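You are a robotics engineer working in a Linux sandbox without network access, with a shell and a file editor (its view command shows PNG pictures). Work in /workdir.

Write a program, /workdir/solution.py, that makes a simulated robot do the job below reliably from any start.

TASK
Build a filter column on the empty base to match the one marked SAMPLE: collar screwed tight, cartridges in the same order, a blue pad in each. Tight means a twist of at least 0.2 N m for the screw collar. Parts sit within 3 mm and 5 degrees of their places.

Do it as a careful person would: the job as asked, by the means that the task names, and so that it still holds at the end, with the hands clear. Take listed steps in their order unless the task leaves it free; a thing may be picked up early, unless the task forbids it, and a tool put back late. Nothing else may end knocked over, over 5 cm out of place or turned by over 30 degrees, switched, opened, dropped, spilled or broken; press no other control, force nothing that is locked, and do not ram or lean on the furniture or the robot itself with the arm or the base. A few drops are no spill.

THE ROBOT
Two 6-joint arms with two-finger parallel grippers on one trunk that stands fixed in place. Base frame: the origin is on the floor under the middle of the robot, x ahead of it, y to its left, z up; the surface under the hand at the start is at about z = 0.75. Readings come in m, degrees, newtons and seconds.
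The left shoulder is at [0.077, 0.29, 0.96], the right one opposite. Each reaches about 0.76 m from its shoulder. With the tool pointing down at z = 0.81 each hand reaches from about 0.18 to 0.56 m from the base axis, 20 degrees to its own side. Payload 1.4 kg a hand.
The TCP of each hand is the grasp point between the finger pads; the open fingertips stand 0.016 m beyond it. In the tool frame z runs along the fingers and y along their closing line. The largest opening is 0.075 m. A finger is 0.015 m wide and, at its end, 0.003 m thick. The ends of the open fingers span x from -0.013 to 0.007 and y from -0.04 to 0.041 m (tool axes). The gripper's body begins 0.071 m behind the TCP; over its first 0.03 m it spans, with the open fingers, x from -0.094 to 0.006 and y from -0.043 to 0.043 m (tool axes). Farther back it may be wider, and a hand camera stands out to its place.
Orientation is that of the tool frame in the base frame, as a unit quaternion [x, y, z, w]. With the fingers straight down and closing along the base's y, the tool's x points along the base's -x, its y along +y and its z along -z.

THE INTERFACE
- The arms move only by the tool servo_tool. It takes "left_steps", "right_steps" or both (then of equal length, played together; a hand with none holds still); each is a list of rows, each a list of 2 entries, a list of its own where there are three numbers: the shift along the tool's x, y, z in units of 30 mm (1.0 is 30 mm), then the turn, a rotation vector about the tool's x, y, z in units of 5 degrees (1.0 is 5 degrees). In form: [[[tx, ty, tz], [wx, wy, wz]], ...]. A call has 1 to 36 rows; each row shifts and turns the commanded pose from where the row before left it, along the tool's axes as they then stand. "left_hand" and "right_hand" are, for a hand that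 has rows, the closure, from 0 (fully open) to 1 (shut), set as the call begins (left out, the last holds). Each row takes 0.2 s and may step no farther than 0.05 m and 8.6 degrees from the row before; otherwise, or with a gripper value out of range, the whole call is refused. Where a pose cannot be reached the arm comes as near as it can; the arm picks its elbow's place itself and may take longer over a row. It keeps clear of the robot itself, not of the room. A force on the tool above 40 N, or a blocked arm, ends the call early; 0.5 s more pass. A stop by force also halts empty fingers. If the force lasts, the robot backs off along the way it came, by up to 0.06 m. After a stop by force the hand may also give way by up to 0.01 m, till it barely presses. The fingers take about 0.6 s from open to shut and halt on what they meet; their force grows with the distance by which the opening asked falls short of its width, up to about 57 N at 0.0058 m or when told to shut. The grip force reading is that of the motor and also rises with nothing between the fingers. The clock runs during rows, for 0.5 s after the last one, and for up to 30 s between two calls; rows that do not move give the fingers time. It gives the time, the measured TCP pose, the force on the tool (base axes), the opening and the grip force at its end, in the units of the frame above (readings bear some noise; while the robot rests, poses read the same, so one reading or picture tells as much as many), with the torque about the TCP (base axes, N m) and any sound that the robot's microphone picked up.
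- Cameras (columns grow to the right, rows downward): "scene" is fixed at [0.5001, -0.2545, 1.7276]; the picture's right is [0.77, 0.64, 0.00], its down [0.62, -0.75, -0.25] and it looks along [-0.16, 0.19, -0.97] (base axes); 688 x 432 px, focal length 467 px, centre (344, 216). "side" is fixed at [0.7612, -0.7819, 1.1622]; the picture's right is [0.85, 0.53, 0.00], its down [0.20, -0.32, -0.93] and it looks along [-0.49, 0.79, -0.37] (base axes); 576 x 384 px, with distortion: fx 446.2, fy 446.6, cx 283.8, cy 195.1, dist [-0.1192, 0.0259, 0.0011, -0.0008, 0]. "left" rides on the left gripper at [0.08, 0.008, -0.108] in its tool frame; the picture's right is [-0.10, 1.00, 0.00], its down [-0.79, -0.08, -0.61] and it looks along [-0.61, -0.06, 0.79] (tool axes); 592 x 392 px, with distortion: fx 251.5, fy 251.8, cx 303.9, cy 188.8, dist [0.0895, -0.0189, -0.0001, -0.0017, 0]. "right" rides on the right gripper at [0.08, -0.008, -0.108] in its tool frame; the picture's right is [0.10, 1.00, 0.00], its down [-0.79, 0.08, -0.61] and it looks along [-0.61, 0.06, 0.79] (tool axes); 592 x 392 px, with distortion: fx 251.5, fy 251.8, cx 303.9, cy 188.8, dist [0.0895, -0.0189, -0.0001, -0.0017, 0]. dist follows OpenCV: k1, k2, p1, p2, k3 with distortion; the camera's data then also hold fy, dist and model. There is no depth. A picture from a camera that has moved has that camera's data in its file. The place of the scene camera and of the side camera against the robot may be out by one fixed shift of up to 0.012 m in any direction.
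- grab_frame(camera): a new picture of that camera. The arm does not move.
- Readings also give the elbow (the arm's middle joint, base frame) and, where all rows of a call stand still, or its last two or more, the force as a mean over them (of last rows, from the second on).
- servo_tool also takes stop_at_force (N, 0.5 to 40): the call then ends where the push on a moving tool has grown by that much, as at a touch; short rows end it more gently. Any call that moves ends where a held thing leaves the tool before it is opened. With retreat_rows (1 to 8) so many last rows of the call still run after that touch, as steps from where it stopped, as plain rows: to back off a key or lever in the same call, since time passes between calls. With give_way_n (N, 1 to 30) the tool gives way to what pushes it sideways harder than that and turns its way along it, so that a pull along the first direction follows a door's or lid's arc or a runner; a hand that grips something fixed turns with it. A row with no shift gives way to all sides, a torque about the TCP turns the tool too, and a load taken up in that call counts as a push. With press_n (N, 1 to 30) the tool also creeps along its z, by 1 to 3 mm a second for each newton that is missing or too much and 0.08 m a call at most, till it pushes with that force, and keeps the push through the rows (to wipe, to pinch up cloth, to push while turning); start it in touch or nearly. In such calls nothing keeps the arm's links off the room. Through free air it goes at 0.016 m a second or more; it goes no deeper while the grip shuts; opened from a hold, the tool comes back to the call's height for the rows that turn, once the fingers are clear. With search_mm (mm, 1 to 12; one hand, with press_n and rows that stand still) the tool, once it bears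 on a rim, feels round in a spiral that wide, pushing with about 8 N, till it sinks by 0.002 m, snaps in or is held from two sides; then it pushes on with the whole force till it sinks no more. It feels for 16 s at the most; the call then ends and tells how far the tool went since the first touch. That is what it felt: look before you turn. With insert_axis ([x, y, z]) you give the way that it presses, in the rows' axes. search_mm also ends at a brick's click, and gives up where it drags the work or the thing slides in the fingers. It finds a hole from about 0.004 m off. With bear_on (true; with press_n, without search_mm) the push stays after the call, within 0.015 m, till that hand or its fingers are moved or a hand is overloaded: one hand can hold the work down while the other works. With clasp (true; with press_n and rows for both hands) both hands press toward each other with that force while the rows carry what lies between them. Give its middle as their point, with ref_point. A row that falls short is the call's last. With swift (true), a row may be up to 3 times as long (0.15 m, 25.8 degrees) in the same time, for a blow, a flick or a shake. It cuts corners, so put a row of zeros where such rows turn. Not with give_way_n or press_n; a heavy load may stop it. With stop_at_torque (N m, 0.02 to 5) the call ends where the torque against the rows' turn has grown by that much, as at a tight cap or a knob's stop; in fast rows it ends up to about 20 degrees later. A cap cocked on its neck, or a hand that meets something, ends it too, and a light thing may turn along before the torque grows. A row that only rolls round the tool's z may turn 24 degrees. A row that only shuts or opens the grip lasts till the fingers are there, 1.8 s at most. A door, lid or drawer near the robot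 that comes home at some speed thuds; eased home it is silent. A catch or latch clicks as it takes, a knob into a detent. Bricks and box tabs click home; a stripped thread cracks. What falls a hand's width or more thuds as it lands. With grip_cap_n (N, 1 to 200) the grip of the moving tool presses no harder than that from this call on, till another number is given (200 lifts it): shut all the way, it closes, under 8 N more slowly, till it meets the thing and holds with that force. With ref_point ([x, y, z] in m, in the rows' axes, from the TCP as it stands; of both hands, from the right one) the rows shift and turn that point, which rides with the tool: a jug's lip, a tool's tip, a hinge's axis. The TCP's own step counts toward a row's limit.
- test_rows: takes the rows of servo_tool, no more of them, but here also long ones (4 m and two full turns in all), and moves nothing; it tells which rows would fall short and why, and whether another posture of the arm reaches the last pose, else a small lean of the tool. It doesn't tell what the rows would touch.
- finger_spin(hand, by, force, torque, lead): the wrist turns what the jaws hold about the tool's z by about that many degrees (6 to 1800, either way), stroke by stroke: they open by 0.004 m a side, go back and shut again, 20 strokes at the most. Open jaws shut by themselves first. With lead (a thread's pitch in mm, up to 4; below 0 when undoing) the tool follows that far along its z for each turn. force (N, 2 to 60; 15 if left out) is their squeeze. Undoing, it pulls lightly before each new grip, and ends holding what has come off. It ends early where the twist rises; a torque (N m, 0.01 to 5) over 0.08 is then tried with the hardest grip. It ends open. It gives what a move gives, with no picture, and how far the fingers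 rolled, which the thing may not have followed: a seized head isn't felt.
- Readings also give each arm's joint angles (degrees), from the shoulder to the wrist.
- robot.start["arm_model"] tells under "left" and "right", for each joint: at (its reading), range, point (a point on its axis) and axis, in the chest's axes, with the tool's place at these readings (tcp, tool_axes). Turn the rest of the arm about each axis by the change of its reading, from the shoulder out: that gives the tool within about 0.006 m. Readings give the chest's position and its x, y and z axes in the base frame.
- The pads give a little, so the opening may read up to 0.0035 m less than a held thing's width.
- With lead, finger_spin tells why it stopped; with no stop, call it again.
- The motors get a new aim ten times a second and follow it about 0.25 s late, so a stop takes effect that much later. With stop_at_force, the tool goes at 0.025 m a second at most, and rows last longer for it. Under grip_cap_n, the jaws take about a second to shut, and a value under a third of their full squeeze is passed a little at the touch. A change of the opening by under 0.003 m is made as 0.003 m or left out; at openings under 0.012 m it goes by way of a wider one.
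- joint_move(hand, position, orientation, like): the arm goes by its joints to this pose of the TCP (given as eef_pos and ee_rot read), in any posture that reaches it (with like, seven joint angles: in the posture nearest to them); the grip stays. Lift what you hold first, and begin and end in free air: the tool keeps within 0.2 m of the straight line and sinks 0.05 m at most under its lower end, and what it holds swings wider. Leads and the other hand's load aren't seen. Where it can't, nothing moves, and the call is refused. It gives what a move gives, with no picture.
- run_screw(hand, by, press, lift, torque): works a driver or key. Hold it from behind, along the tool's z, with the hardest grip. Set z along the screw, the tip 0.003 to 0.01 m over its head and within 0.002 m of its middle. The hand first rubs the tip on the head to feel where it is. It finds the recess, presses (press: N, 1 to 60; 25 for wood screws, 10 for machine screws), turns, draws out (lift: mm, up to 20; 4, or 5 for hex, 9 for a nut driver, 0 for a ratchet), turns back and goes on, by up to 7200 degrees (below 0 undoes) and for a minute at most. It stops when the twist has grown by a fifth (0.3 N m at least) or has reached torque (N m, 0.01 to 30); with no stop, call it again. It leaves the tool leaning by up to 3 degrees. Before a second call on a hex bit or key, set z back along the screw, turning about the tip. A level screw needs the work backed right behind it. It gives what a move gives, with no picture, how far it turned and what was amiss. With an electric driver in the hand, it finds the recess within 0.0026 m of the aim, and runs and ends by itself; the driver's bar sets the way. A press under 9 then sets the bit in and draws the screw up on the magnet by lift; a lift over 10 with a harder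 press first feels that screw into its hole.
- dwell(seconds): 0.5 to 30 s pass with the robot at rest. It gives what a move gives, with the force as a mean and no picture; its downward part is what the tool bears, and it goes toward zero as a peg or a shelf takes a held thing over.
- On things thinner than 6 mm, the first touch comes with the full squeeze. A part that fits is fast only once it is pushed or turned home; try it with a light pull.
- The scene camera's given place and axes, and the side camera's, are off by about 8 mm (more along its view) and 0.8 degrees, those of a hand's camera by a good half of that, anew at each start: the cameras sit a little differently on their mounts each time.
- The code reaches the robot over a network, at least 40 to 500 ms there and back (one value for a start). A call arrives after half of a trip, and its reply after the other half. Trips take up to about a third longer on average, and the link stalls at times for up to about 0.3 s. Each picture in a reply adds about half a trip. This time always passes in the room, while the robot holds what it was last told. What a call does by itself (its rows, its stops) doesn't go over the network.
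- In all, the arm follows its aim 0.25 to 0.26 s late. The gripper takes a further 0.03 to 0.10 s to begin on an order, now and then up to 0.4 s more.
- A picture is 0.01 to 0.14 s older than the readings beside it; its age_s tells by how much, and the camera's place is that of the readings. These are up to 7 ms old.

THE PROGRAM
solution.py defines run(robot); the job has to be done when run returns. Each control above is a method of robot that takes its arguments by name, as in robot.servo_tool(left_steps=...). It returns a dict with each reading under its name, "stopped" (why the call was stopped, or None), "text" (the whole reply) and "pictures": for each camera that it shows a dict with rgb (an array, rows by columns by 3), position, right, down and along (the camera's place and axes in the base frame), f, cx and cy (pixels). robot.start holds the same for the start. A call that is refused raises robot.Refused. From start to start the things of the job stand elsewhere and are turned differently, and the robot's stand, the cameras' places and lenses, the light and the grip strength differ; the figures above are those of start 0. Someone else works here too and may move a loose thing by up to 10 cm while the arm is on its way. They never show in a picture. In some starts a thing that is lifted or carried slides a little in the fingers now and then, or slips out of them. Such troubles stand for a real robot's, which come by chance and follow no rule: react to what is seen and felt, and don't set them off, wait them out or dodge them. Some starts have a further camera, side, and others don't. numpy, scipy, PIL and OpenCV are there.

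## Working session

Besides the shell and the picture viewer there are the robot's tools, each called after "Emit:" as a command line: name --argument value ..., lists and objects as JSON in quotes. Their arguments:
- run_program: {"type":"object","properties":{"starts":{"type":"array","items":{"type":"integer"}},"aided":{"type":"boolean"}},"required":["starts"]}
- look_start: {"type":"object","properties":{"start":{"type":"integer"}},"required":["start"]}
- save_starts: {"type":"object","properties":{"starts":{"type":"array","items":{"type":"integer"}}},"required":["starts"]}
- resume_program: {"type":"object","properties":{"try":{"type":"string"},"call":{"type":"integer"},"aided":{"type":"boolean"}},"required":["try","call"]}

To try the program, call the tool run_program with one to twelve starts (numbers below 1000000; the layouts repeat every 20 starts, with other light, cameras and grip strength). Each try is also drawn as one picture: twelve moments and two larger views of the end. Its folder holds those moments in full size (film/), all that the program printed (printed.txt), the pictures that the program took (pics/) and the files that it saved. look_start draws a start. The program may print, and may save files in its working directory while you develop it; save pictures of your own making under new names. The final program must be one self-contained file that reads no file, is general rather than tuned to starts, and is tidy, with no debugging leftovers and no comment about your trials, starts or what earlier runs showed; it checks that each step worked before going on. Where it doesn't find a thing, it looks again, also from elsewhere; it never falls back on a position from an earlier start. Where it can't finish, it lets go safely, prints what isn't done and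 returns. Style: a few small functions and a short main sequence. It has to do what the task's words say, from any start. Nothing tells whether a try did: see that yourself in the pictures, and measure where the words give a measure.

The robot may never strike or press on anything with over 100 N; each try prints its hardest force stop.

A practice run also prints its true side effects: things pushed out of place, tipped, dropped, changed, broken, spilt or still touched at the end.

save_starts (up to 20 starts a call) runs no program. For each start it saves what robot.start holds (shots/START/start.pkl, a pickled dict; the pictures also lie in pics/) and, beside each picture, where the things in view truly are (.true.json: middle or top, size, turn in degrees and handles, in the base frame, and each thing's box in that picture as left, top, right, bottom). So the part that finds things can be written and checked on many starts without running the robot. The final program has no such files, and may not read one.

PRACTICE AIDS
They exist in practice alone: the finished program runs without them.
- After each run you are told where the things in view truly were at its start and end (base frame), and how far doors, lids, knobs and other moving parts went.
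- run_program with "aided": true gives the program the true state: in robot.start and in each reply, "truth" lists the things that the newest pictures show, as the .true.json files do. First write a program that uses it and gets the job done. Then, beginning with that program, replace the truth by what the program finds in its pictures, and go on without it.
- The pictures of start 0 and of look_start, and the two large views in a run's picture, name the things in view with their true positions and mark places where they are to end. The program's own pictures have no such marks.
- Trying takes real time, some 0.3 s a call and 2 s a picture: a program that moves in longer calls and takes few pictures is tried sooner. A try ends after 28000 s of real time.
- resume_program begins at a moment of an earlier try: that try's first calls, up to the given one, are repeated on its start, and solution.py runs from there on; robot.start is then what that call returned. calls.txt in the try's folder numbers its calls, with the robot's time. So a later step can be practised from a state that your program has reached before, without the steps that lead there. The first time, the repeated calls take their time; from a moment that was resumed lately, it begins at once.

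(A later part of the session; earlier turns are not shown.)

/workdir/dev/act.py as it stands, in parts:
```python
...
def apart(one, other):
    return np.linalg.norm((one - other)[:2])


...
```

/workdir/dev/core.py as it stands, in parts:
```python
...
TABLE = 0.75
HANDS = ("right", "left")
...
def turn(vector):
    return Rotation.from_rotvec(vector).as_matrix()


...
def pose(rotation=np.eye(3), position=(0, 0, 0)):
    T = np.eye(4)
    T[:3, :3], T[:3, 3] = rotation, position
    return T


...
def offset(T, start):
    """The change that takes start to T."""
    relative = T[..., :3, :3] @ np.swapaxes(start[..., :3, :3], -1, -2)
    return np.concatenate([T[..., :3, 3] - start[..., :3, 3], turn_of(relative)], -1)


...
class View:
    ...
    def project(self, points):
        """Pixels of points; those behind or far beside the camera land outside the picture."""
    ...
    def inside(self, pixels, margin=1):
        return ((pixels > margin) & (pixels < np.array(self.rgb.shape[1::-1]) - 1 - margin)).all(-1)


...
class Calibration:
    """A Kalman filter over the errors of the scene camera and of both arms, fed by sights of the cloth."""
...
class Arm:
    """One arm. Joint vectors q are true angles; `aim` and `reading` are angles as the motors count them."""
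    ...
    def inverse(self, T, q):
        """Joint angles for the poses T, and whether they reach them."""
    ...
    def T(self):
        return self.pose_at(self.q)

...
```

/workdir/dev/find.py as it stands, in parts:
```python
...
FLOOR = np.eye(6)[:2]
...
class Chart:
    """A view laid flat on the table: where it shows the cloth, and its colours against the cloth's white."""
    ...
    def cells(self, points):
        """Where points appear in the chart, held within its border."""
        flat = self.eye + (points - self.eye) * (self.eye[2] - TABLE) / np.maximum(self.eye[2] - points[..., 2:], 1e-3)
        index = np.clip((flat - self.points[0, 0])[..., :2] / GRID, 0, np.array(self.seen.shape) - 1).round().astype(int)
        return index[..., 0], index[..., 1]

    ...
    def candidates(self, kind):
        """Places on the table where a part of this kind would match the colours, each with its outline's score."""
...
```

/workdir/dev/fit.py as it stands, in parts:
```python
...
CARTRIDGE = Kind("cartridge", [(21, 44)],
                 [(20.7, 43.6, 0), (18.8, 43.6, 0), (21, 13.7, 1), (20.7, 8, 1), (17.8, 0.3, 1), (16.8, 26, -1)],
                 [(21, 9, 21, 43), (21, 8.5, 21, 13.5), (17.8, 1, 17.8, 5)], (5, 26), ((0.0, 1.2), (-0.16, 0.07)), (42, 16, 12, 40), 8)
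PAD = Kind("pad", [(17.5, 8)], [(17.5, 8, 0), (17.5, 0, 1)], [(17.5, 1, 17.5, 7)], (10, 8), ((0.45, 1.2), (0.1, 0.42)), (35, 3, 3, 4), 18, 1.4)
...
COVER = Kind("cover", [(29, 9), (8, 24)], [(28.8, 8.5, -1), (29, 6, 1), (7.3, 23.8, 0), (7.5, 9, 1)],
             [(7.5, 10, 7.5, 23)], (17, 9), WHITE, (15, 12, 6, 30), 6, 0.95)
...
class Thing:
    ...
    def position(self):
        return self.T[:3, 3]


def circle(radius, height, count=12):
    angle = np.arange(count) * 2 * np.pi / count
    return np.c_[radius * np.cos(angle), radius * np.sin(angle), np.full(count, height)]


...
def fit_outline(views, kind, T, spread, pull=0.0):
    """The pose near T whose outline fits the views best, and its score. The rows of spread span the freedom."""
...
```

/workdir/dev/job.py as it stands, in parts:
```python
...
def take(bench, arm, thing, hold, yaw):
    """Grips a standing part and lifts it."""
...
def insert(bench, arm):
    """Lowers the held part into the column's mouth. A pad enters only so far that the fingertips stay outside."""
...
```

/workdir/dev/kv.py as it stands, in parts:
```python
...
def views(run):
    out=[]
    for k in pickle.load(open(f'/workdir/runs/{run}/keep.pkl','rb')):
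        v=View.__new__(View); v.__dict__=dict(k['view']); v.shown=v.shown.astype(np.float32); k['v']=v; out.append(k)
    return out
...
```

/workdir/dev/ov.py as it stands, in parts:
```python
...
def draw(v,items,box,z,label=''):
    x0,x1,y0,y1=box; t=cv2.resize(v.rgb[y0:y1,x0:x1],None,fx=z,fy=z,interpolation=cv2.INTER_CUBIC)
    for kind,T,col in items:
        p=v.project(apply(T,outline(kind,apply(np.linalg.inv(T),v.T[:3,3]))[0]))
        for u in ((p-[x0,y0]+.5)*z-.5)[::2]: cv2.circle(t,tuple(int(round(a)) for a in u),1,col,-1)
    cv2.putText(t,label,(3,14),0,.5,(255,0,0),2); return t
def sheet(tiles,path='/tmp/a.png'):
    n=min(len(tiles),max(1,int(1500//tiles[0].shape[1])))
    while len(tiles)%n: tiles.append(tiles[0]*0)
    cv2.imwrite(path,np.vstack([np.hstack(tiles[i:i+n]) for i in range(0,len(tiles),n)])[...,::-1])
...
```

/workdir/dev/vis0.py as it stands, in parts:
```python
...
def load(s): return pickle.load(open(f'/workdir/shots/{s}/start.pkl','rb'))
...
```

```bash
cd /workdir/runs; grep -nE 'fetch|confirm|things|track|TROUBLE|Failure|done|cpu' 023_start74/notes.txt | tail -22 | cut -c1-420; echo; grep -n -A60 'fetch cover' 023_start52/notes.txt | grep -vE '   d ' | cut -c1-130 | head -70
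```

```text
160:[223]  confirm cartridge green True [1.41] [0.16 0.81 0.  ]
192:[262] fetch pad None [0.38 0.09 0.75] right cost 1.7 yaw 50 pitch 45.0 False 431.7
194:[265]  confirm pad None True [2.24] [-0.31  0.22  0.  ]
218:[291] fetch cartridge black [ 0.41 -0.09  0.75] right cost 2.0 yaw 30 pitch 45.0 False 477.1
221:[294]  confirm cartridge black True [1.08] [-1.07 -0.96  0.  ]
251:[333] fetch pad None [0.4  0.3  0.75] left cost 2.3 yaw 0 pitch 40.0 False 374.6
252:[337]  confirm pad None True [2.41] [-0.44 -0.73  0.  ]
279:[371] fetch cartridge yellow [ 0.51 -0.11  0.75] right cost 2.3 yaw 50 pitch 50.0 False 543.1
281:[375]  confirm cartridge yellow True [1.23] [ 0.31 -1.35  0.  ]
312:[415] fetch pad None [0.45 0.14 0.75] left cost 2.5 yaw -20 pitch 40.0 False 606.2
313:[421]  confirm pad None True [2.42] [ 0.74 -0.57  0.  ]
340:[460] fetch cartridge white [ 0.48 -0.29  0.75] right cost 3.1 yaw 0 pitch 50.0 False 675.9
343:[464]  confirm cartridge white True [0.97] [-0.79  0.33  0.  ]
372:[496] fetch pad None [0.4  0.22 0.75] left cost 2.7 yaw -10 pitch 45.0 False 746.4
373:[500]  confirm pad None True [2.29] [0.6 0.1 0. ]
398:[530] fetch hopper None [0.56 0.18 0.75] left cost 4.2 yaw 0 pitch 50.0 False 859.9
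399:[533]  confirm hopper None True [0.89, 2.12] [-0.45 -0.02  0.  ]
447:    arm = fetch(bench, kind, colour)
448:  File "solution.py", line 1330, in fetch
449:    raise Failure(f"no {kind.name} was found within reach")
450:<run_path>.Failure: no cover was found within reach
452:[630] cpu 87

482:[625] fetch cover None [ 0.46 -0.06  0.75] right cost 2.1 yaw 30 pitch 50.0 False 1008.8
483-[628]  confirm cover None True [1.36] [-1.49  0.62  0.  ]
484-[630]    refind True 0.5
485-[630]  over 0.89 [0.3 0.2 0. ] [-3.29 -2.69 -4.91]
493-[640]  at [-0.28  0.04 -0.1 ] [-0.04  0.25  0.19]
494-[643]   hold cover 14.9 [15.79  0.59 22.4 ] 0.65 0.70 [ 0.52  0.05 -0.15] 0.7 [0.93]
495-[645]   hold cover 14.9 [15.57  0.63 22.89] 1.10 1.10 [-0.    0.    0.29] 0.0 
496-[645]    refind True -2.1
497-[645]   top hopper 1.91 [3.06 2.01 0.  ]
498-[646]   line [-1.9  -2.34 -5.35]
499-[647]   hold cover 14.9 [15.35  0.63 22.71] 1.05 1.05 [-0.   -0.    0.61] 0.0 
500-[647]    refind True -0.2
501-[647]   top hopper 1.33 [-1.96 -0.77  0.  ]
502-[647] TROUBLE the column is not where it was
503-[650]  set down [ 0.4  -0.1   0.75] 30
504-[652]   hold cover 14.9 [14.88  0.63 22.32] 0.87 0.87 [ 0.   -0.   -0.84] 0.0 
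514-[670]  track False [ 0.59 -0.09  0.75] [ 0.59 -0.09  0.75] 0.9724202729510326 1.4513166569915716
515-[682]    band [ 0.3  -0.11  0.75] [ 0.46 -0.11  0.  ] white
516:[689] fetch cover None [ 0.4  -0.1   0.75] right cost 2.1 yaw 30 pitch 50.0 False 1128.3
517-[693]  confirm cover None True [1.71] [ 0.05 -0.65  0.  ]
518-[695]    refind True 0.4
519-[695]  over 1.12 [-0.02  0.58  0.  ] [-3.74 -1.85 -5.26]
527-[704]  at [-0.52 -1.49 -1.83] [ 0.1  -0.11 -0.15]
528-[707]   hold cover 14.6 [14.79  0.63 22.43] 0.89 0.90 [0.2  0.08 0.15] 0.2 [0.86]
529-[709]   hold cover 14.6 [14.54  0.71 22.48] 1.07 1.07 [0.   0.   0.03] 0.0 
530-[709]    refind True -2.4
531-[709]   top hopper 1.95 [3.78 1.64 0.  ]
532-[710]   line [-0.99  0.06 -6.12]
533-[711]   hold cover 14.6 [14.52  0.71 22.46] 1.15 1.15 [-0.    0.    0.06] 0.0 
534-[711]    refind True 0.4
535-[711]   top hopper 1.41 [-2.67 -0.73  0.  ]
536-[711] TROUBLE the column is not where it was
537-[714]  set down [ 0.4  -0.1   0.75] 30
538-[716]   hold cover 14.6 [14.47  0.71 22.42] 0.95 0.95 [-0.    0.    0.09] -0.0 
549-[735]  track False [ 0.59 -0.09  0.75] [ 0.59 -0.09  0.75] 0.8918844749521111 1.465560025707825
550-[747]    band [ 0.3  -0.11  0.75] [ 0.46 -0.11  0.  ] white
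551:[754] fetch cover None [ 0.4  -0.1   0.75] right cost 2.1 yaw 30 pitch 50.0 False 1271.5
552-[758]  confirm cover None True [1.67] [-0.48  0.77  0.  ]
553-[760]    refind True 0.3
554-[760]  over 1.18 [0.3  0.61 0.  ] [-4.42 -1.29 -4.53]
561-[768]  at [-0.92 -0.45 -0.88] [-0.55  0.76 -0.02]
562-[771]   hold cover 14.6 [15.67  0.71 22.88] 1.07 1.08 [0.25 0.06 0.21] -0.3 [0.77]
563-[773]   hold cover 14.6 [15.34  0.77 22.93] 1.28 1.28 [0.   0.   0.61] 0.0 
564-[773]    refind True -2.3
565-[773]   top hopper 1.98 [2.93 1.84 0.  ]
566-[774]   line [-1.98  0.61 -4.11]
567-[775]   hold cover 14.6 [14.89  0.77 22.53] 1.24 1.24 [-0.    0.   -0.08] 0.0 
568-[775]    refind True -0.2
569-[775]   top hopper 1.37 [-1.53 -0.89  0.  ]
570-[775] TROUBLE the column is not where it was
571-[778]  set down [ 0.4  -0.1   0.75] 30
572-[780]   hold cover 14.6 [14.94  0.77 22.58] 0.82 0.82 [ 0.    0.   -0.52] 0.0 
584-[800]  track False [ 0.59 -0.09  0.75] [ 0.59 -0.09  0.75] 1.0263738727472258 1.464498237544454
585-[812]    band [ 0.3  -0.11  0.75] [ 0.46 -0.11 -0.  ] white
586:[819] fetch cover None [ 0.4  -0.1   0.75] right cost 2.1 yaw 30 pitch 50.0 False 1415.7
587-[823]  confirm cover None True [1.68] [ 0.   -1.55  0.  ]
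588-[825]    refind True 0.3
589-[825]  over 1.18 [0.26 0.61 0.  ] [-4.11 -1.48 -4.57]
596-[834]  at [-1.98 -0.9  -3.33] [-0.25  0.58  0.03]
597-[837]   hold cover 14.9 [13.27  0.77 22.1 ] 0.99 0.99 [-0.   -0.    0.05] 0.2 [0.77]
598-[839]   hold cover 14.9 [13.23  0.77 22.06] 1.03 1.03 [ 0.   -0.    0.96] -0.0 
599-[839]    refind True -2.4
600-[839]   top hopper 1.98 [3.27 1.8  0.  ]
601-[840]   line [-1.85 -0.23 -5.23]
602-[841]   hold cover 14.9 [12.5   0.77 21.44] 1.09 1.09 [0.   0.   0.12] 0.0 
603-[841]    refind True -0.1
604-[841]   top hopper 1.32 [-1.76 -0.93  0.  ]
605-[841] TROUBLE the column is not where it was
606-[844]  set down [ 0.4  -0.1   0.75] 30
607-[846]   hold cover 14.9 [12.41  0.77 21.36] 0.89 0.89 [-0.    0.   -0.97] 0.0 
```

```bash
cd /workdir/dev; cat kv.py crops.py ov.py mk.sh ed.py; ls /workdir/runs/023_start74 /workdir/runs/023_start74/pics | head -30
```

```text
import pickle,sys,numpy as np,cv2
from act import *
import core,fit,find,plan,act
def _n(*a): pass
for m in (core,fit,find,plan,act): m.note=_n
def views(run):
    out=[]
    for k in pickle.load(open(f'/workdir/runs/{run}/keep.pkl','rb')):
        v=View.__new__(View); v.__dict__=dict(k['view']); v.shown=v.shown.astype(np.float32); k['v']=v; out.append(k)
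    return out
def things(run,which=-1):
    l=[x for x in open(f'/workdir/runs/{run}/notes.txt') if ' things ' in x][which].split(' things ')[1]
    out=[]
    for p in l.split('; '):
        w=p.split(); xy=[x for x in w if ',' in x][0]
        out.append((w[0],np.r_[[float(a) for a in xy.split(',')],TABLE],w))
    return out
from kv import *
import sys
run=sys.argv[1]; calls=[int(x) for x in sys.argv[2].split(',')]; K={k['call']:k for k in views(run)}; tiles=[]
x0,x1,y0,y1=map(int,sys.argv[3].split(',')) if len(sys.argv)>3 else (220,380,40,220); z=float(sys.argv[4]) if len(sys.argv)>4 else 2
for c in calls:
    k=K[min(K,key=lambda x:abs(x-c))]; t=cv2.resize(k['v'].rgb[y0:y1,x0:x1],None,fx=z,fy=z,interpolation=cv2.INTER_CUBIC); cv2.putText(t,str(k['call']),(3,14),0,.5,(255,0,0),2); tiles.append(t)
n=max(1,int(1400//tiles[0].shape[1])); n=min(n,len(tiles))
while len(tiles)%n: tiles.append(tiles[0]*0)
cv2.imwrite('/tmp/a.png',np.vstack([np.hstack(tiles[i:i+n]) for i in range(0,len(tiles),n)])[...,::-1])
"""ov.py RUN calls [zoom] [x0,x1,y0,y1]: held part (red) and column top (green) drawn over views"""
from kv import *
import sys
KS={k.name:k for k in LOOSE}
def draw(v,items,box,z,label=''):
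    x0,x1,y0,y1=box; t=cv2.resize(v.rgb[y0:y1,x0:x1],None,fx=z,fy=z,interpolation=cv2.INTER_CUBIC)
    for kind,T,col in items:
        p=v.project(apply(T,outline(kind,apply(np.linalg.inv(T),v.T[:3,3]))[0]))
        for u in ((p-[x0,y0]+.5)*z-.5)[::2]: cv2.circle(t,tuple(int(round(a)) for a in u),1,col,-1)
    cv2.putText(t,label,(3,14),0,.5,(255,0,0),2); return t
def sheet(tiles,path='/tmp/a.png'):
    n=min(len(tiles),max(1,int(1500//tiles[0].shape[1])))
    while len(tiles)%n: tiles.append(tiles[0]*0)
    cv2.imwrite(path,np.vstack([np.hstack(tiles[i:i+n]) for i in range(0,len(tiles),n)])[...,::-1])
if __name__=='__main__':
    K={k['call']:k for k in views(sys.argv[1])}; z=float(sys.argv[3]) if len(sys.argv)>3 else 3; tiles=[]
    box=list(map(int,sys.argv[4].split(','))) if len(sys.argv)>4 else (240,370,30,230)
    for c in map(int,sys.argv[2].split(',')):
        k=K[min(K,key=lambda x:abs(x-c))]; v=k['v']; items=[]
        if k['held']: items.append((KS[k['held']],v.tool@k['hold'],(255,0,0)))
        if k['level']: kind,h=STACK[k['level']-1]; items.append((kind,pose(position=k['column']+h/1000*UP),(0,255,0)))
        tiles.append(draw(v,items,box,z,str(k['call'])))
    sheet(tiles)
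#!/bin/bash
# mk.sh files... : joins dev files into solution.py
cd /workdir/dev; cat "$@" | grep -v -E '^from (core|fit|plan|act|find|job) import' > ../solution.py
[ -n "$RES" ] && echo "RESUME=($RES)" >> ../solution.py
python3 -m py_compile ../solution.py
def sub(path, pairs):
    s=open(path).read()
    for a,b in pairs:
        assert s.count(a)==1,(path,a,s.count(a))
        s=s.replace(a,b)
    open(path,'w').write(s)
def between(path,a,b,new):
    s=open(path).read(); i=s.index(a); j=s.index(b,i) if b else len(s); open(path,'w').write(s[:i]+new+s[j:])
/workdir/runs/023_start74:
calls.txt
film
film.png
keep.pkl
log.pkl
notes.txt
pics
printed.txt
solution.py

/workdir/runs/023_start74/pics:
000_left.json
000_left.png
000_right.json
000_right.png
000_scene.json
000_scene.png
000_side.json
000_side.png
007_scene.json
007_scene.png
010_right.json
010_right.png
012_right.json
012_right.png
015_right.json
015_right.png
017_right.json
017_right.png
```

```bash
cd /workdir/dev; python3 ov.py 023_start52 645,647,709,711 3 200,400,30,260; grep -E 'things' ../runs/023_start74/notes.txt | cut -c1-700; sed -n '425,447p' ../runs/023_start74/notes.txt | cut -c1-130
```

```text
[29] things colu  0.532,0.303 s0.0 dinf; colu  0.576,0.049 s0.0 dinf; pad  0.405,0.222 s2.7 d0.26; pad  0.455,0.143 s2.7 d0.28; pad  0.375,0.086 s2.6 d0.28; pad  0.402,0.297 s2.8 d0.27; coll  0.436,0.010 s2.0 d0.35; hopp  0.561,0.184 s2.7 d0.36; cove  0.516,-0.182 s2.6 d0.32; cart  0.484,-0.293 s1.0 d0.29; cart green 0.401,-0.196 s1.0 d0.26; cart yellow 0.505,-0.114 s0.9 d0.31; cart black 0.414,-0.086 s0.9 d0.25
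[571]    d -6.4 0.7 -0.6 1.53 11
[572]    d -6.5 0.8 -0.6 1.68 11
[573]    d -6.3 0.8 -0.4 1.83 11
[574]    d -6.8 2.4 0.0 1.88 11
[574]  insert (0, 0) [ 2.17 -0.89 -6.84] depth 7.5 [ 1.14 -0.31] [-8.1, 3.3, 0.9]
[578]  sits hopper 2.42 True [ 1.86 -0.87 -1.  ] [ 2.11 -0.05]
[592]    band [ 0.51 -0.19  0.75] [ 1.15  0.04 -0.  ] white
[592]    band [ 0.51 -0.19  0.75] [ 1.03  0.04 -0.02] white
[592]    band [ 0.51 -0.19  0.75] [ 1.08  0.05 -0.01] white
[618]    band [ 0.51 -0.19  0.75] [1.15 0.05 0.01] white
[618]    band [ 0.51 -0.19  0.75] [1.05 0.04 0.  ] white
[618]    band [ 0.51 -0.19  0.75] [ 1.06  0.05 -0.01] white
[630] Traceback (most recent call last):
  File "solution.py", line 1156, in run
    try: experiment(rec)
         ~~~~~~~~~~^^^^^
  File "solution.py", line 1538, in experiment
    persist(bench, add, COVER)
    ~~~~~~~^^^^^^^^^^^^^^^^^^^
  File "solution.py", line 1521, in persist
    return step(bench, *arguments)
  File "solution.py", line 1420, in add
    arm = fetch(bench, kind, colour)
```

View /tmp/a.png

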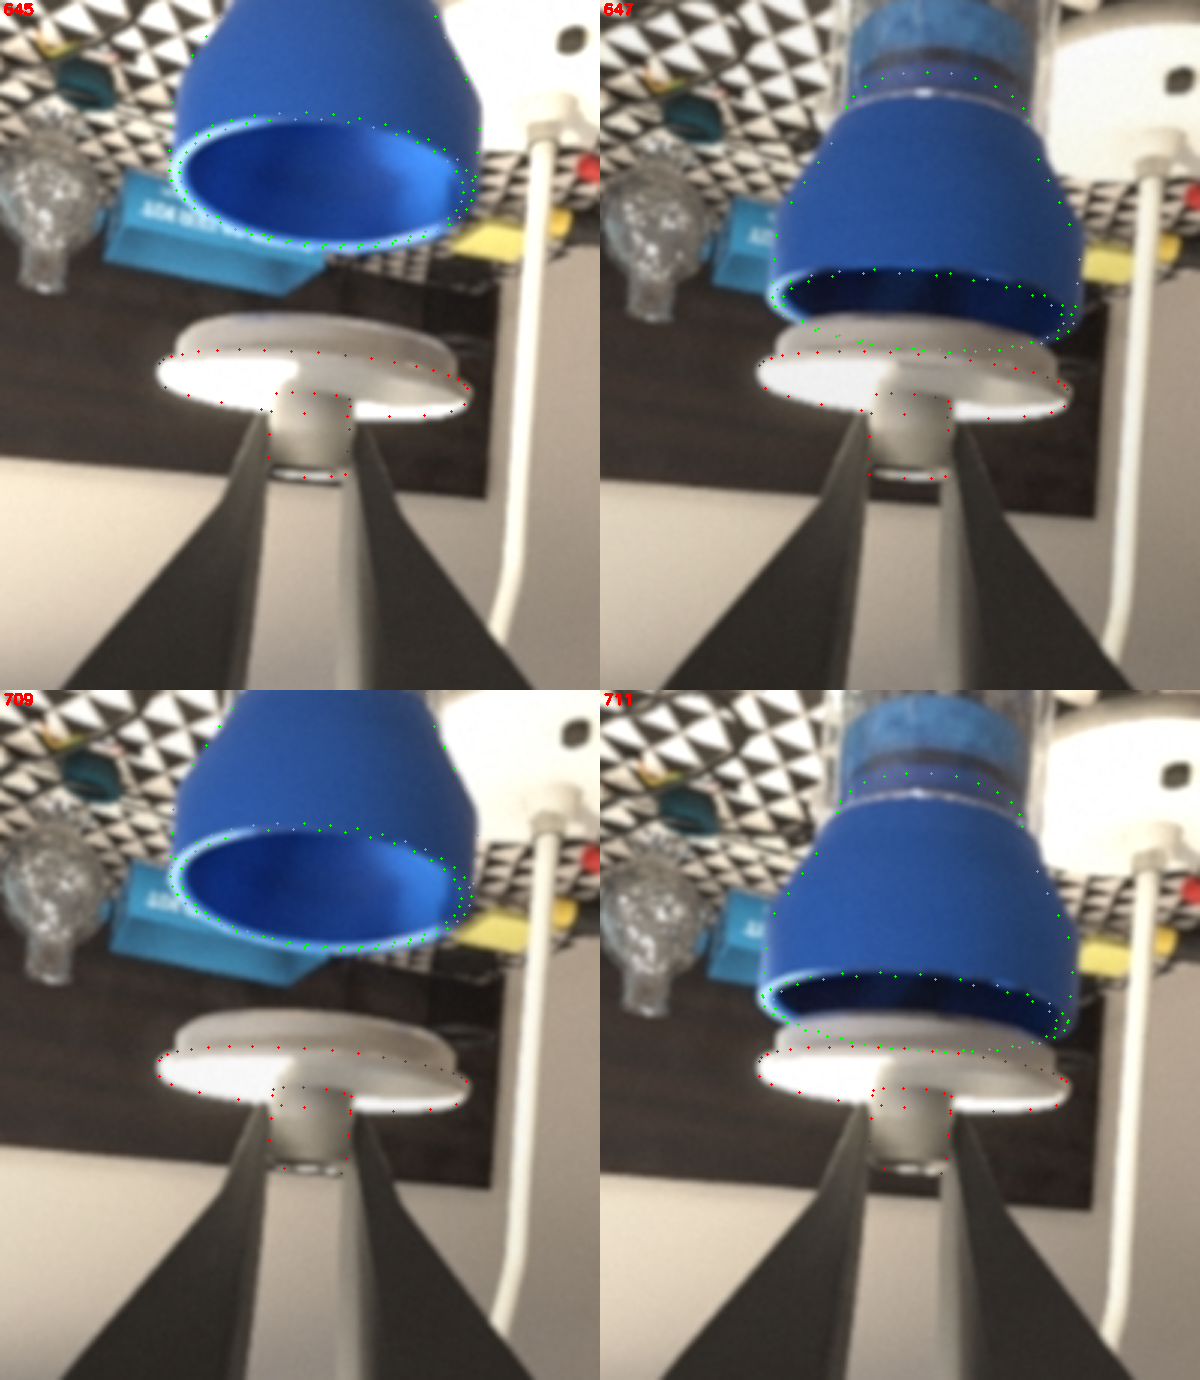

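```bash
cd /workdir/dev; grep -nE 'band \[ 0.5[12] -0.1[89]' ../runs/023_start74/notes.txt | head; cat > /tmp/t1.py <<'E'
import sys; sys.path.insert(0,'/workdir/dev')
from ov import *
K=views('023_start74'); tiles=[]
for k in K:
    v=k['v']
    if v.corners is None: continue
    p=np.array([0.516,-0.185,TABLE]); px=v.project(p[None])[0]
    if not v.inside(px,10): continue
    ch=Chart(v); out=[]
    for kind in (COVER,CARTRIDGE):
        out+=[(kind.name,round(float(s),2),t.position[:2].round(3).tolist()) for s,t in ch.candidates(kind) if apart(t.position,p)<0.03]
    print(k['call'],k['hand'],round(np.linalg.norm(p-v.T[:3,3]),2),out, ch.tint[ch.cells(p+circle(.017,.009))].round(2).min(0),ch.tint[ch.cells(p+circle(.017,.009))].round(2).max(0))
    x,y=px.astype(int); b=[max(x-60,0),0,max(y-60,0),0]; b[0]=min(b[0],v.rgb.shape[1]-120); b[2]=min(b[2],v.rgb.shape[0]-120); b[1]=b[0]+120; b[3]=b[2]+120
    if len(tiles)<12 and (k['call']<30 or k['call']>560 and k['call']<606): tiles.append(draw(v,[],b,2,str(k['call'])))
sheet(tiles)
E
python3 /tmp/t1.py | cut -c1-200 | awk 'NR<8 || /^\[?(5[6-9]|60)/'
```

```text
342:[464]    band [ 0.51 -0.19  0.75] [ 1.14  0.06 -0.  ] white
431:[592]    band [ 0.51 -0.19  0.75] [ 1.15  0.04 -0.  ] white
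432:[592]    band [ 0.51 -0.19  0.75] [ 1.03  0.04 -0.02] white
433:[592]    band [ 0.51 -0.19  0.75] [ 1.08  0.05 -0.01] white
434:[618]    band [ 0.51 -0.19  0.75] [1.15 0.05 0.01] white
435:[618]    band [ 0.51 -0.19  0.75] [1.05 0.04 0.  ] white
436:[618]    band [ 0.51 -0.19  0.75] [ 1.06  0.05 -0.01] white
5 None 1.29 [('cover', 1.54, [0.528, -0.181]), ('cartridge', 0.52, [0.529, -0.204]), ('cartridge', 0.69, [0.537, -0.188])] [ 0.93  0.01 -0.02] [ 1.14  0.05 -0.01]
7 right 0.43 [] [ 0.2  -0.05 -0.01] [ 1.23  0.07 -0.  ]
9 right 0.34 [('cover', 2.45, [0.516, -0.184]), ('cartridge', 0.32, [0.517, -0.207])] [ 1.18  0.03 -0.01] [ 1.26  0.05 -0.  ]
11 right 0.32 [('cover', 2.61, [0.518, -0.184]), ('cartridge', 0.21, [0.495, -0.194]), ('cartridge', 0.4, [0.505, -0.191])] [ 1.1   0.03 -0.01] [ 1.18  0.06 -0.  ]
15 right 0.48 [('cover', 2.15, [0.516, -0.185]), ('cartridge', 0.17, [0.499, -0.183]), ('cartridge', 0.54, [0.518, -0.194])] [ 1.12  0.04 -0.02] [ 1.16  0.06 -0.01]
17 right 0.34 [('cover', 2.74, [0.516, -0.185]), ('cartridge', 0.21, [0.499, -0.201]), ('cartridge', 0.27, [0.501, -0.201])] [ 1.06  0.02 -0.02] [ 1.17  0.06 -0.01]
22 left 0.63 [] [ 0.86 -0.05 -0.01] [1.3  0.03 0.02]
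580 None 1.29 [('cover', 1.32, [0.514, -0.181]), ('cartridge', 0.51, [0.517, -0.202]), ('cartridge', 0.09, [0.5, -0.196]), ('cartridge', 0.69, [0.529, -0.178])] [ 1.1   0.03 -0.02] [ 1.11  0.04 -0.02]
582 right 0.43 [] [ 0.21 -0.05 -0.01] [ 1.24  0.06 -0.  ]
584 right 0.34 [('cover', 2.34, [0.514, -0.182]), ('cartridge', 0.41, [0.513, -0.205]), ('cartridge', 0.51, [0.519, -0.191])] [ 1.07  0.01 -0.01] [ 1.24  0.05 -0.  ]
586 right 0.32 [('cover', 2.53, [0.516, -0.182]), ('cartridge', 0.77, [0.499, -0.191]), ('cartridge', 0.79, [0.5, -0.191])] [ 1.07  0.03 -0.03] [ 1.11  0.05 -0.02]
590 right 0.48 [('cover', 2.25, [0.516, -0.183]), ('cartridge', 0.06, [0.499, -0.181]), ('cartridge', 0.48, [0.52, -0.19])] [ 1.1   0.03 -0.01] [1.18 0.05 0.01]
592 right 0.34 [('cover', 2.7, [0.516, -0.182])] [ 1.06  0.03 -0.02] [ 1.17  0.06 -0.  ]
597 left 0.63 [] [ 0.89 -0.03 -0.02] [1.14 0.03 0.01]
602 left 0.78 [] [ 0.82 -0.01 -0.02] [1.23 0.03 0.01]
604 left 0.53 [] [ 0.7  -0.04 -0.01] [1.15 0.03 0.01]
606 None 1.29 [('cover', 1.34, [0.514, -0.181]), ('cartridge', 0.49, [0.517, -0.202]), ('cartridge', 0.1, [0.5, -0.196]), ('cartridge', 0.71, [0.527, -0.19])] [ 1.1   0.03 -0.02] [ 1.11  0.04 -0.02]
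608 right 0.43 [] [ 0.21 -0.05 -0.02] [ 1.22  0.07 -0.01]
```

View /tmp/a.png

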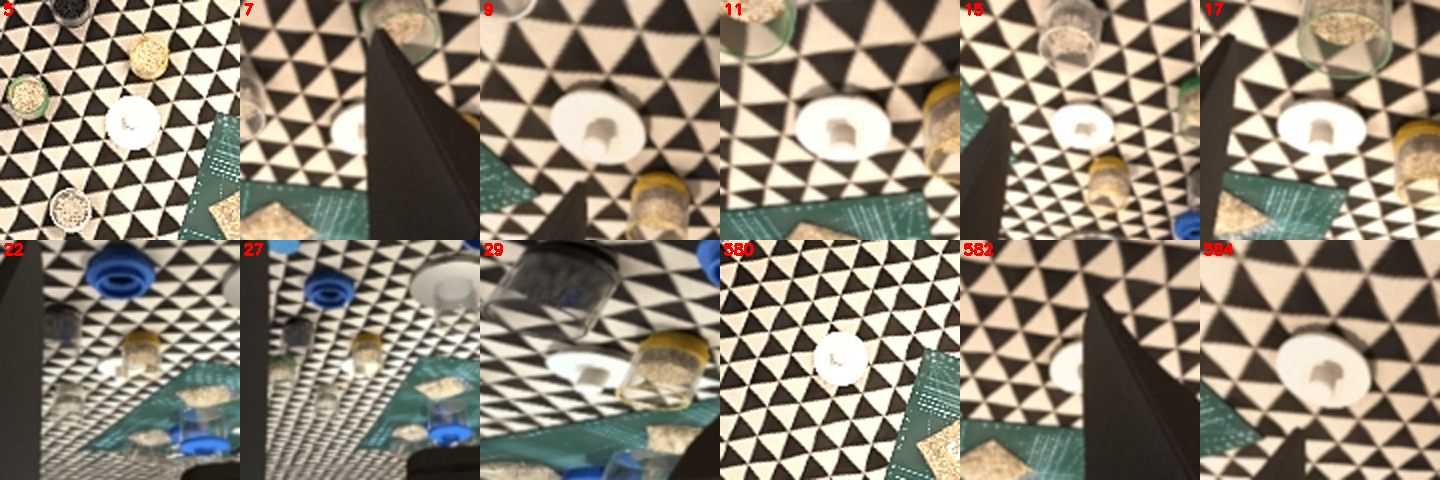

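```bash
cd /workdir/runs; for s in 60 55 41 43; do echo "== $s"; grep -vE '   d |band' 023_start$s/notes.txt | grep -B6 -A3 TROUBLE | cut -c1-135; done
```

```text
== 60
[393]  insert (0, 0) [ 0.12 -0.2  -6.87] depth 7.5 [1.56 1.06] [-6.2, -3.7, 1.0]
[397]  sits cartridge 1.75 True [-0.29 -0.05  0.69] [-0.   -0.06]
[397] fetch pad None [0.4  0.13 0.75] right cost 1.3 yaw 20 pitch 35.0 False 610.9
[400]  confirm pad None True [2.18] [-0.04 -0.61  0.  ]
[402]    refind True 0.6
[402]  over 0.87 [-1.71 -0.17  0.  ] [-2.73 -4.03 -5.46]
[402] TROUBLE the pad is not where it was
[430] fetch pad None [0.4  0.13 0.75] right cost 1.3 yaw 20 pitch 35.0 False 682.4
[434]  confirm pad None True [2.18] [0.16 0.22 0.  ]
[436]    refind True -0.6
[436]  over 0.96 [0.97 0.43 0.  ] [-3.05 -3.77 -5.27]
[436] TROUBLE the pad is not where it was
[464] fetch pad None [0.4  0.13 0.75] right cost 1.3 yaw 20 pitch 35.0 False 780.8
[468]  confirm pad None True [2.19] [ 0.04 -0.11  0.  ]
[470]    refind True 0.1
== 55
[83]    turn -10 0.16 0.04 [-0.98  0.6  47.62] [-10.2, -3.3, 5.2]
[84]    turn -20 0.13 0.00 [-0.63  0.46 47.57] [-10.2, -4.5, 5.1]
[85]    turn -30 0.13 0.00 [-0.63  0.43 47.48] [-12.1, -5.7, 4.3]
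[90]   stroke 1.41 [ 0.63  0.72 48.95]
[103]    turn 50 0.14 0.01 [-3.12 -1.24 42.59] [5.8, 0.2, 14.9]
[104]    turn 40 0.13 0.00 [-3.44 -1.26 42.13] [6.5, -1.0, 14.5]
[105] TROUBLE the right arm was stopped: stopped in row 3 (right hand): the arm was blocked; the commanded pose is now the measured one
[126]  track False [ 0.64 -0.17  0.75] [ 0.64 -0.17  0.75] 0.9698534365149214 1.414623409703357
[126]  track False [ 0.64 -0.17  0.75] [ 0.64 -0.17  0.75] 1.1096124409457742 1.4540308943716376
[135]  track False [ 0.64 -0.17  0.75] [ 0.64 -0.18  0.75] 0.739743161584391 1.2442796881818043
--
[154]    turn -20 0.15 0.03 [-0.12  0.31 48.32] [-9.2, -4.2, 4.9]
[155]    turn -30 0.14 0.02 [-0.01  0.23 48.17] [-12.1, -5.2, 3.6]
[159]   sync [ 0.02 -0.07 -0.02 -0.04 -0.33 -0.24] None
[160]   stroke 1.41 [ 0.71  0.42 48.27]
[169]    turn 40 0.18 0.05 [-4.15 -1.17 39.8 ] [5.8, -0.6, 14.7]
[170]    turn 30 0.11 -0.01 [-4.33 -1.22 39.59] [5.0, -0.4, 14.2]
[171] TROUBLE the right arm was stopped: stopped in row 3 (right hand): the arm was blocked; the commanded pose is now the measured one
[201]  track False [ 0.64 -0.17  0.75] [ 0.64 -0.17  0.75] 1.0494205038290672 1.358564746598557
[201] tighten right [ 50  40  30  20  10   0 -10 -20] 35.0 438.3
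[204]   sync [-0.06  0.22 -0.57  0.41 -0.06 -0.03] None
--
[300]    turn 20 0.45 0.32 [-6.   -1.32 35.67] [4.9, -1.4, 15.5]
[304]  sits collar 1.97 True [-0.49 -0.24  0.04] [-0.33  0.27]
[304] fetch cartridge green [ 0.53 -0.24  0.75] right cost 1.4 yaw -10 pitch 40.0 False 626.5
[307]  confirm cartridge green True [1.37] [ 0.45 -0.08  0.  ]
[309]    refind True -1.0
[309]  over 0.23 [-1.38  0.5   0.  ] [-3.4   0.28 -3.96]
[309] TROUBLE the cartridge is not where it was
[339] fetch cartridge green [ 0.46 -0.2   0.75] right cost 1.5 yaw 30 pitch 40.0 False 701.8
[343]  confirm cartridge green True [1.36] [2.17 0.53 0.  ]
[345]    refind True 0.5
== 41
[569]    refind False 1.2
[569]   top hopper 1.91 [ 0.36 -0.25  0.  ]
[570]   line [-0.59 -0.2  -5.33]
[571]   hold cover 14.8 [15.11 -0.63 22.56] 1.17 1.17 [0.   0.   0.03] 0.0 
[571]    refind True 1.4
[571]   top hopper 1.44 [ 0.11 -0.27  0.  ]
[571] TROUBLE the column is not where it was
[574]  set down [ 0.4  -0.01  0.75] 40
[576]   hold cover 14.8 [15.08 -0.63 22.54] 0.91 0.91 [-0.    0.   -0.09] 0.0 
[617] fetch cover None [ 0.4  -0.01  0.75] right cost 2.0 yaw 40 pitch 50.0 False 1042.6
== 43
[424]  sits cartridge 0.90 True [ 0.2  -0.52  0.21] [1.15 1.09]
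[424] fetch pad None [0.42 0.21 0.75] right cost 2.2 yaw 20 pitch 45.0 False 682.7
[427]  confirm pad None True [2.17] [-0.84  0.42  0.  ]
[429]    refind True -0.3
[429]  over 1.97 [1.25 0.56 0.  ] [-0.13 -1.15 -3.12]
[435]  at [-1.27 -1.51 -3.18] [-0.4   0.29 -0.14]
[437] TROUBLE the right arm was stopped: stopped in row 9 (right hand): the held thing left the tool; the commanded pose is now the mea
[468] fetch pad None [0.42 0.21 0.75] right cost 2.4 yaw 20 pitch 45.0 False 772.4
[473]  confirm pad None True [2.13] [-0.07  0.55  0.  ]
[475]    refind True -0.2
```

```bash
cd /workdir/dev; cat > /tmp/t2.py <<'E'
import sys; sys.path.insert(0,'/workdir/dev')
from ov import *
K={k['call']:k for k in views('023_start60')}; tiles=[]
for c in (400,402,436,470):
    v=K[c]['v']; p=np.array([0.40,0.13,TABLE])
    T,s=fit_outline([v],PAD,pose(position=p),FLOOR*0.006); print(c,s,T[:3,3])
    x,y=v.project(T[:3,3][None])[0].astype(int)
    tiles.append(draw(v,[(PAD,T,(255,0,0))],(x-60,x+60,max(y-60,0),max(y-60,0)+120),3,str(c)))
sheet(tiles)
E
python3 /tmp/t2.py; cat > /tmp/t3.py <<'E'
import pickle,numpy as np
np.set_printoptions(precision=2,suppress=True,linewidth=200)
L=pickle.load(open('/workdir/runs/023_start55/log.pkl','rb'))
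for i in list(range(100,107))+list(range(167,173)):
    n,k,r=L[i]
    if n!='servo_tool': print(i,n); continue
    s=np.array(k['right_steps'])
    print(i,len(s),'sum',(s[:,0].sum(0)*30).round(1),(s[:,1].sum(0)*5).round(1),'t',r['t'],np.array(r['right_joint angles']),r['right_contact_force'],r['right_torque'],r['right_finger_gap'],r['stopped'] and 'STOP')
E
python3 /tmp/t3.py; sed -n '/\[90\]/,/\[105\]/p' ../runs/023_start55/notes.txt | cut -c1-100
```

```text
400 2.1784679256621535 [0.39611716 0.13007776 0.75      ]
402 0.8414591218688166 [0.39533084 0.13018424 0.75      ]
436 0.9206217666048556 [0.39640257 0.13033991 0.75      ]
470 0.9912482603291324 [0.39578959 0.13047583 0.75      ]
100 2 sum [1.1 0.4 1.1] [-0.1  0.1  0.1] t 220.3 [  6.5  65.2   0.   46.   41.4  57.5 -42.8] [-8.0, -0.1, 1.0] [-0.06, 0.01, 0.01] 0.0746 None
101 3 sum [0. 0. 0.] [ 0.  0. -0.] t 222.0 [  6.6  65.3   0.   46.   41.6  57.3 -42.8] [-1.6, -0.4, 3.1] [-0.04, 0.15, -0.05] 0.0566 None
102 4 sum [96.6 31.4 43.2] [-6.  14.3  8.3] t 223.8 [  6.6  66.2   0.   45.1  42.7  57.8 -42.8] [-9.3, -0.5, 17.1] [-0.02, -0.53, -0.11] 0.0566 None
103 3 sum [ -8.5   5.4 -10.1] [ 7.4 -1.3  7.4] t 225.6 [  7.4  59.7   0.   58.6  29.5  62.3 -32.1] [5.8, 0.2, 14.9] [0.17, 0.12, 0.14] 0.0566 None
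104 3 sum [5.9 5.3 0.9] [5.3 0.4 8.2] t 227.0 [  8.6  56.3   0.   66.   21.5  68.4 -22.1] [6.5, -1.0, 14.5] [0.09, 0.19, 0.13] 0.0566 None
105 3 sum [5.  3.7 0.7] [5.5 0.4 7.8] t 229.0 [ 10.   54.1   0.   69.9  16.4  75.6 -12.1] [-1.5, -0.6, 3.2] [0.01, -0.15, 0.0] 0.0566 STOP
106 2 sum [-0.  0.  0.] [ 0. -0. -0.] t 230.3 [  9.9  54.1   0.   69.8  16.4  75.4 -12.1] [-1.9, -1.1, 1.6] [0.02, -0.12, -0.03] 0.0566 None
167 3 sum [ 0.  0. -0.] [ 0. -0.  0.] t 369.7 [  7.5  60.2   0.   56.9  30.8  63.  -32. ] [-13.2, -1.4, 2.4] [0.0, -0.05, 0.01] 0.0569 None
168 4 sum [105.7  28.5  39.7] [-5.3 16.4  7.7] t 371.5 [  7.5  60.8   0.   56.5  31.7  63.4 -32.1] [-0.3, -0.5, 16.7] [-0.01, -0.16, 0.0] 0.0569 None
169 3 sum [-8.1  3.7 -8.6] [ 7.4 -2.   7.3] t 373.1 [  8.6  56.7   0.   65.5  21.9  68.5 -22.5] [5.8, -0.6, 14.7] [0.01, -0.02, 0.18] 0.0569 None
170 3 sum [4.9 3.4 0.7] [5.5 0.4 7.8] t 374.5 [  9.9  54.7   0.   70.   16.9  75.2 -13.3] [5.0, -0.4, 14.2] [0.05, -0.02, 0.11] 0.0569 None
171 3 sum [ 4.2  2.9 -0.6] [5.6 0.1 7.7] t 376.5 [11.4 53.1  0.  72.7 13.  82.8 -3.5] [-2.3, -0.8, 2.7] [-0.01, 0.04, -0.09] 0.0569 STOP
172 2 sum [ 0.  0. -0.] [-0. -0. -0.] t 377.7 [11.4 53.   0.  72.7 13.  82.7 -3.5] [-2.4, -0.4, 2.2] [-0.02, -0.09, -0.11] 0.0569 None
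[90]   stroke 1.41 [ 0.63  0.72 48.95]
[93]    d 8.2 1.2 0.0 0.09 3
[96]    d 5.7 0.9 0.0 1.23 5
[97]    d 5.3 0.5 0.0 1.59 5
[98]    d 4.0 0.9 0.0 1.69 5
[99]    d 1.0 0.5 -0.0 1.64 5
[100]    d -1.4 0.6 -0.2 1.56 5
[103]    turn 50 0.14 0.01 [-3.12 -1.24 42.59] [5.8, 0.2, 14.9]
[104]    turn 40 0.13 0.00 [-3.44 -1.26 42.13] [6.5, -1.0, 14.5]
[105] TROUBLE the right arm was stopped: stopped in row 3 (right hand): the arm was blocked; the com
```

View /tmp/a.png

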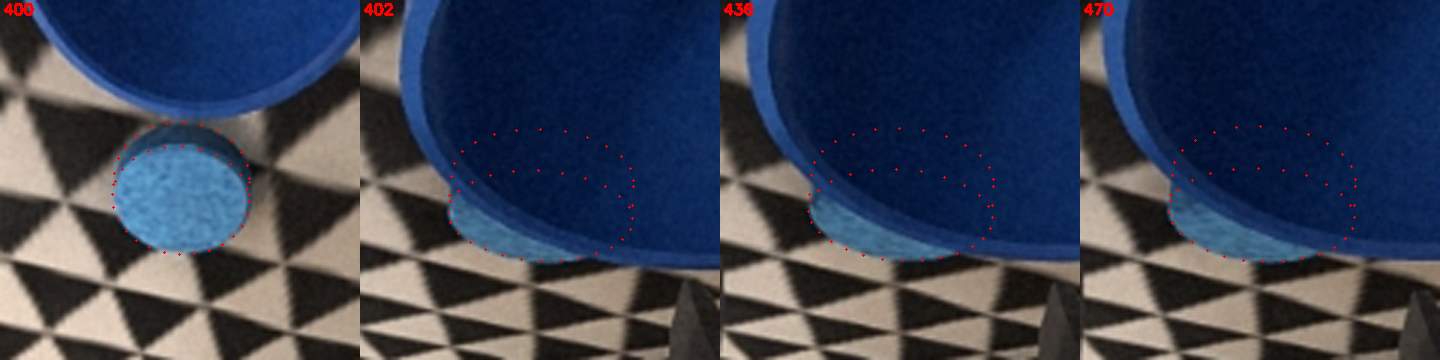

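```bash
cd /workdir/dev; cat > t_block.py <<'E'
from kv import *
import glob
rows=[]
for path in sorted(glob.glob('/workdir/runs/02[0-9]_*/log.pkl')):
    L=pickle.load(open(path,'rb')); A={}
    def P(r,h): return pose(Rotation.from_quat(r[h+'_ee_rot']).as_matrix(),r[h+'_eef_pos'])
    for h in HANDS: A[h]=P(L[0][2],h)
    for i,(n,k,r) in enumerate(L):
        if n=='joint_move': A[k['hand']]=pose(Rotation.from_quat(k['orientation']).as_matrix(),k['position'])
        if n!='servo_tool': continue
        h='right' if 'right_steps' in k else 'left'
        for t,w in k[h+'_steps']: A[h]=A[h]@pose(turn(np.radians(w)*5),np.array(t)*.03)
        o=offset(A[h],P(r,h))
        if np.linalg.norm(o[:3])>0.04 or r['stopped']: rows.append((np.linalg.norm(o[:3])*1000,np.degrees(np.linalg.norm(o[3:])),path.split('/')[3],i,(r['stopped'] or '')[:70],r[h+'_contact_force'][2]))
        if r['stopped']: A[h]=P(r,h)
    del L
rows.sort(key=lambda x:-x[0])
for x in rows[:14]: print('%.0f %.1f'%x[:2],*x[2:])
print(); 
for x in rows[14:]:
    if x[4]: print('%.0f %.1f'%x[:2],*x[2:])
print(max(x[1] for x in rows if not x[4]))
E
python3 t_block.py; grep -h 'sits cover' ../runs/02*/notes.txt
```

```text
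151 23.4 022_start54 217 stopped in row 3 (left hand): the arm was blocked; the commanded pose  4.0
143 22.0 022_start54 268  18.8
143 21.9 022_start54 269  20.1
141 21.3 022_start54 286  21.3
141 21.1 022_start54 287  20.9
140 21.2 022_start54 270  20.9
139 20.2 022_start54 288  20.9
136 20.0 022_start54 271  20.0
134 19.4 022_start54 289  20.9
131 19.0 022_start54 272  20.8
128 19.4 023_start55 219  18.0
128 19.7 023_start55 283  17.5
128 19.3 023_start55 237  18.0
128 19.7 023_start55 258  17.7

126 20.7 023_start55 171 stopped in row 3 (right hand): the arm was blocked; the commanded pose 2.7
123 20.1 023_start55 105 stopped in row 3 (right hand): the arm was blocked; the commanded pose 3.2
32 2.0 023_start43 437 stopped in row 9 (right hand): the held thing left the tool; the comma -1.0
22.027758428964788
[728]  sits cover 1.69 1.67 [ 0.37 -0.59 -0.84] [-0.38 -0.01]
[652]  sits cover 2.00 False [ 0.04 -0.5   0.25] [-0.   -0.32]
[576]  sits cover 1.99 True [ 1.25 -0.72 -1.19] [-1.08  0.44]
[767]  sits cover 2.25 True [0.43 2.28 0.21] [-0.64 -0.26]
[650]  sits cover 2.16 True [ 1.13 -0.46  0.08] [-0.28  0.01]
```

```bash
cd /workdir/dev; cat > t_block.py <<'E'
from kv import *
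import glob
np.set_printoptions(precision=1,suppress=True,linewidth=200)
rows=[]
for path in ['/workdir/runs/022_start54/log.pkl','/workdir/runs/023_start55/log.pkl']:
    L=pickle.load(open(path,'rb')); A={}
    class R: start=L[0][2]
    arms={h:Arm(R,h,Calibration()) for h in HANDS}
    def P(r,h): return pose(Rotation.from_quat(r[h+'_ee_rot']).as_matrix(),r[h+'_eef_pos'])
    for h in HANDS: A[h]=P(L[0][2],h)
    for i,(n,k,r) in enumerate(L):
        if n=='joint_move': A[k['hand']]=pose(Rotation.from_quat(k['orientation']).as_matrix(),k['position'])
        if n!='servo_tool': continue
        h='right' if 'right_steps' in k else 'left'
        for t,w in k[h+'_steps']: A[h]=A[h]@pose(turn(np.radians(w)*5),np.array(t)*.03)
        o=offset(A[h],P(r,h)); a=arms[h]; a.take(r)
        if np.linalg.norm(o[:3])>0.115 or r['stopped']:
            q=a.inverse(A[h],a.reading)[0]
            print(path.split('/')[3][-2:],i,len(k[h+'_steps']),'%.0f %.1f'%(np.linalg.norm(o[:3])*1000,np.degrees(np.linalg.norm(o[3:]))),np.degrees(q-a.reading),np.degrees(q),'dt %.1f'%(r['t']-L[i-1][2].get('t',0)),'STOP' if r['stopped'] else '')
        if r['stopped']: A[h]=P(r,h)
E
python3 t_block.py | awk '/STOP/ || NR%2==0'
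```

```text
54 215 3 125 20.1 [-0.7  6.   4.8  8.9 -3.3 -1.1] [25.8 61.7 70.4 31.5 96.  11.9] dt 1.2 
54 217 3 151 23.4 [-0.5  9.1  4.1 10.3 -0.6 -0.5] [23.4 63.9 70.1 31.8 85.2 -6.6] dt 1.8 STOP
54 264 4 115 18.6 [-0.7  6.2  4.4  7.  -5.2 -1.3] [ 27.9  66.7  60.2  40.  105.7  31.5] dt 1.4 
54 266 3 125 20.0 [-0.6  6.2  4.6  8.8 -3.1 -1.4] [25.8 62.2 69.9 31.5 96.  11.9] dt 1.3 
54 268 3 143 22.0 [-0.5  8.4  4.4  9.3 -1.  -1.5] [23.4 64.5 69.6 31.8 85.2 -6.6] dt 1.2 
54 270 3 140 21.2 [-0.5  8.8  3.6  9.1  0.8 -1.7] [ 21.1  67.2  64.3  36.7  74.9 -25.5] dt 1.2 
54 272 3 131 19.0 [-0.4  8.5  4.1  6.7  3.  -1.1] [ 19.3  74.6  48.7  50.1  66.5 -46.1] dt 1.5 
54 283 3 119 18.9 [-0.8  6.3  4.5  7.3 -4.2 -1.8] [ 26.9  63.8  67.8  33.2 101.   21.4] dt 1.2 
54 285 3 125 19.7 [-0.6  6.5  4.4  8.7 -2.  -1.5] [24.6 61.5 73.1 28.5 90.7  2.6] dt 1.4 
54 287 3 141 21.1 [-0.4  9.   3.5  8.8 -0.1 -1.3] [ 22.2  65.4  69.5  31.7  80.  -16. ] dt 1.3 
54 289 3 134 19.4 [-0.2  8.8  3.7  7.6  1.4 -2.8] [ 20.1  69.8  60.1  40.4  70.4 -35.6] dt 1.2 
55 105 3 123 20.1 [0.5 5.7 4.4 9.6 3.5 0.3] [ 10.5  59.9  74.3  26.   79.1 -11.7] dt 2.0 STOP
55 170 3 117 19.4 [0.5 5.5 4.3 8.9 3.8 1.5] [ 10.4  60.1  74.2  25.8  79.  -11.8] dt 1.4 
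55 171 3 126 20.7 [ 0.5  6.   3.9 10.7  2.3  0.8] [11.9 59.1 76.6 23.7 85.2 -2.7] dt 2.0 STOP
55 219 3 128 19.4 [0.6 7.6 3.9 8.  1.1 1.2] [14.6 66.9 63.5 35.5 96.6 15.5] dt 1.4 
55 221 3 124 18.5 [ 0.5  8.1  3.   7.7 -0.9  1.1] [ 16.7  71.3  54.5  43.7 106.6  34.8] dt 1.4 
55 238 3 127 19.4 [ 0.3  8.2  2.9  8.5 -0.4  1.1] [ 15.6  68.3  59.9  39.1 101.8  25. ] dt 1.7 
55 253 4 115 17.7 [ 0.   7.2  3.6  6.7  3.1 -0. ] [  8.6  72.5  49.5  48.   70.  -32.7] dt 1.7 
55 259 3 127 19.2 [ 0.3  8.1  3.1  8.3 -0.3  1.3] [ 15.7  68.4  59.9  39.  101.9  25. ] dt 1.5 
55 278 4 116 17.7 [-0.   7.   4.2  6.2  3.   0. ] [  8.8  72.8  48.9  48.6  70.2 -32.7] dt 1.6 
55 284 3 127 19.1 [ 0.3  7.8  3.7  8.  -0.4  1.5] [ 15.6  68.3  59.7  39.3 101.8  25. ] dt 1.5 
```

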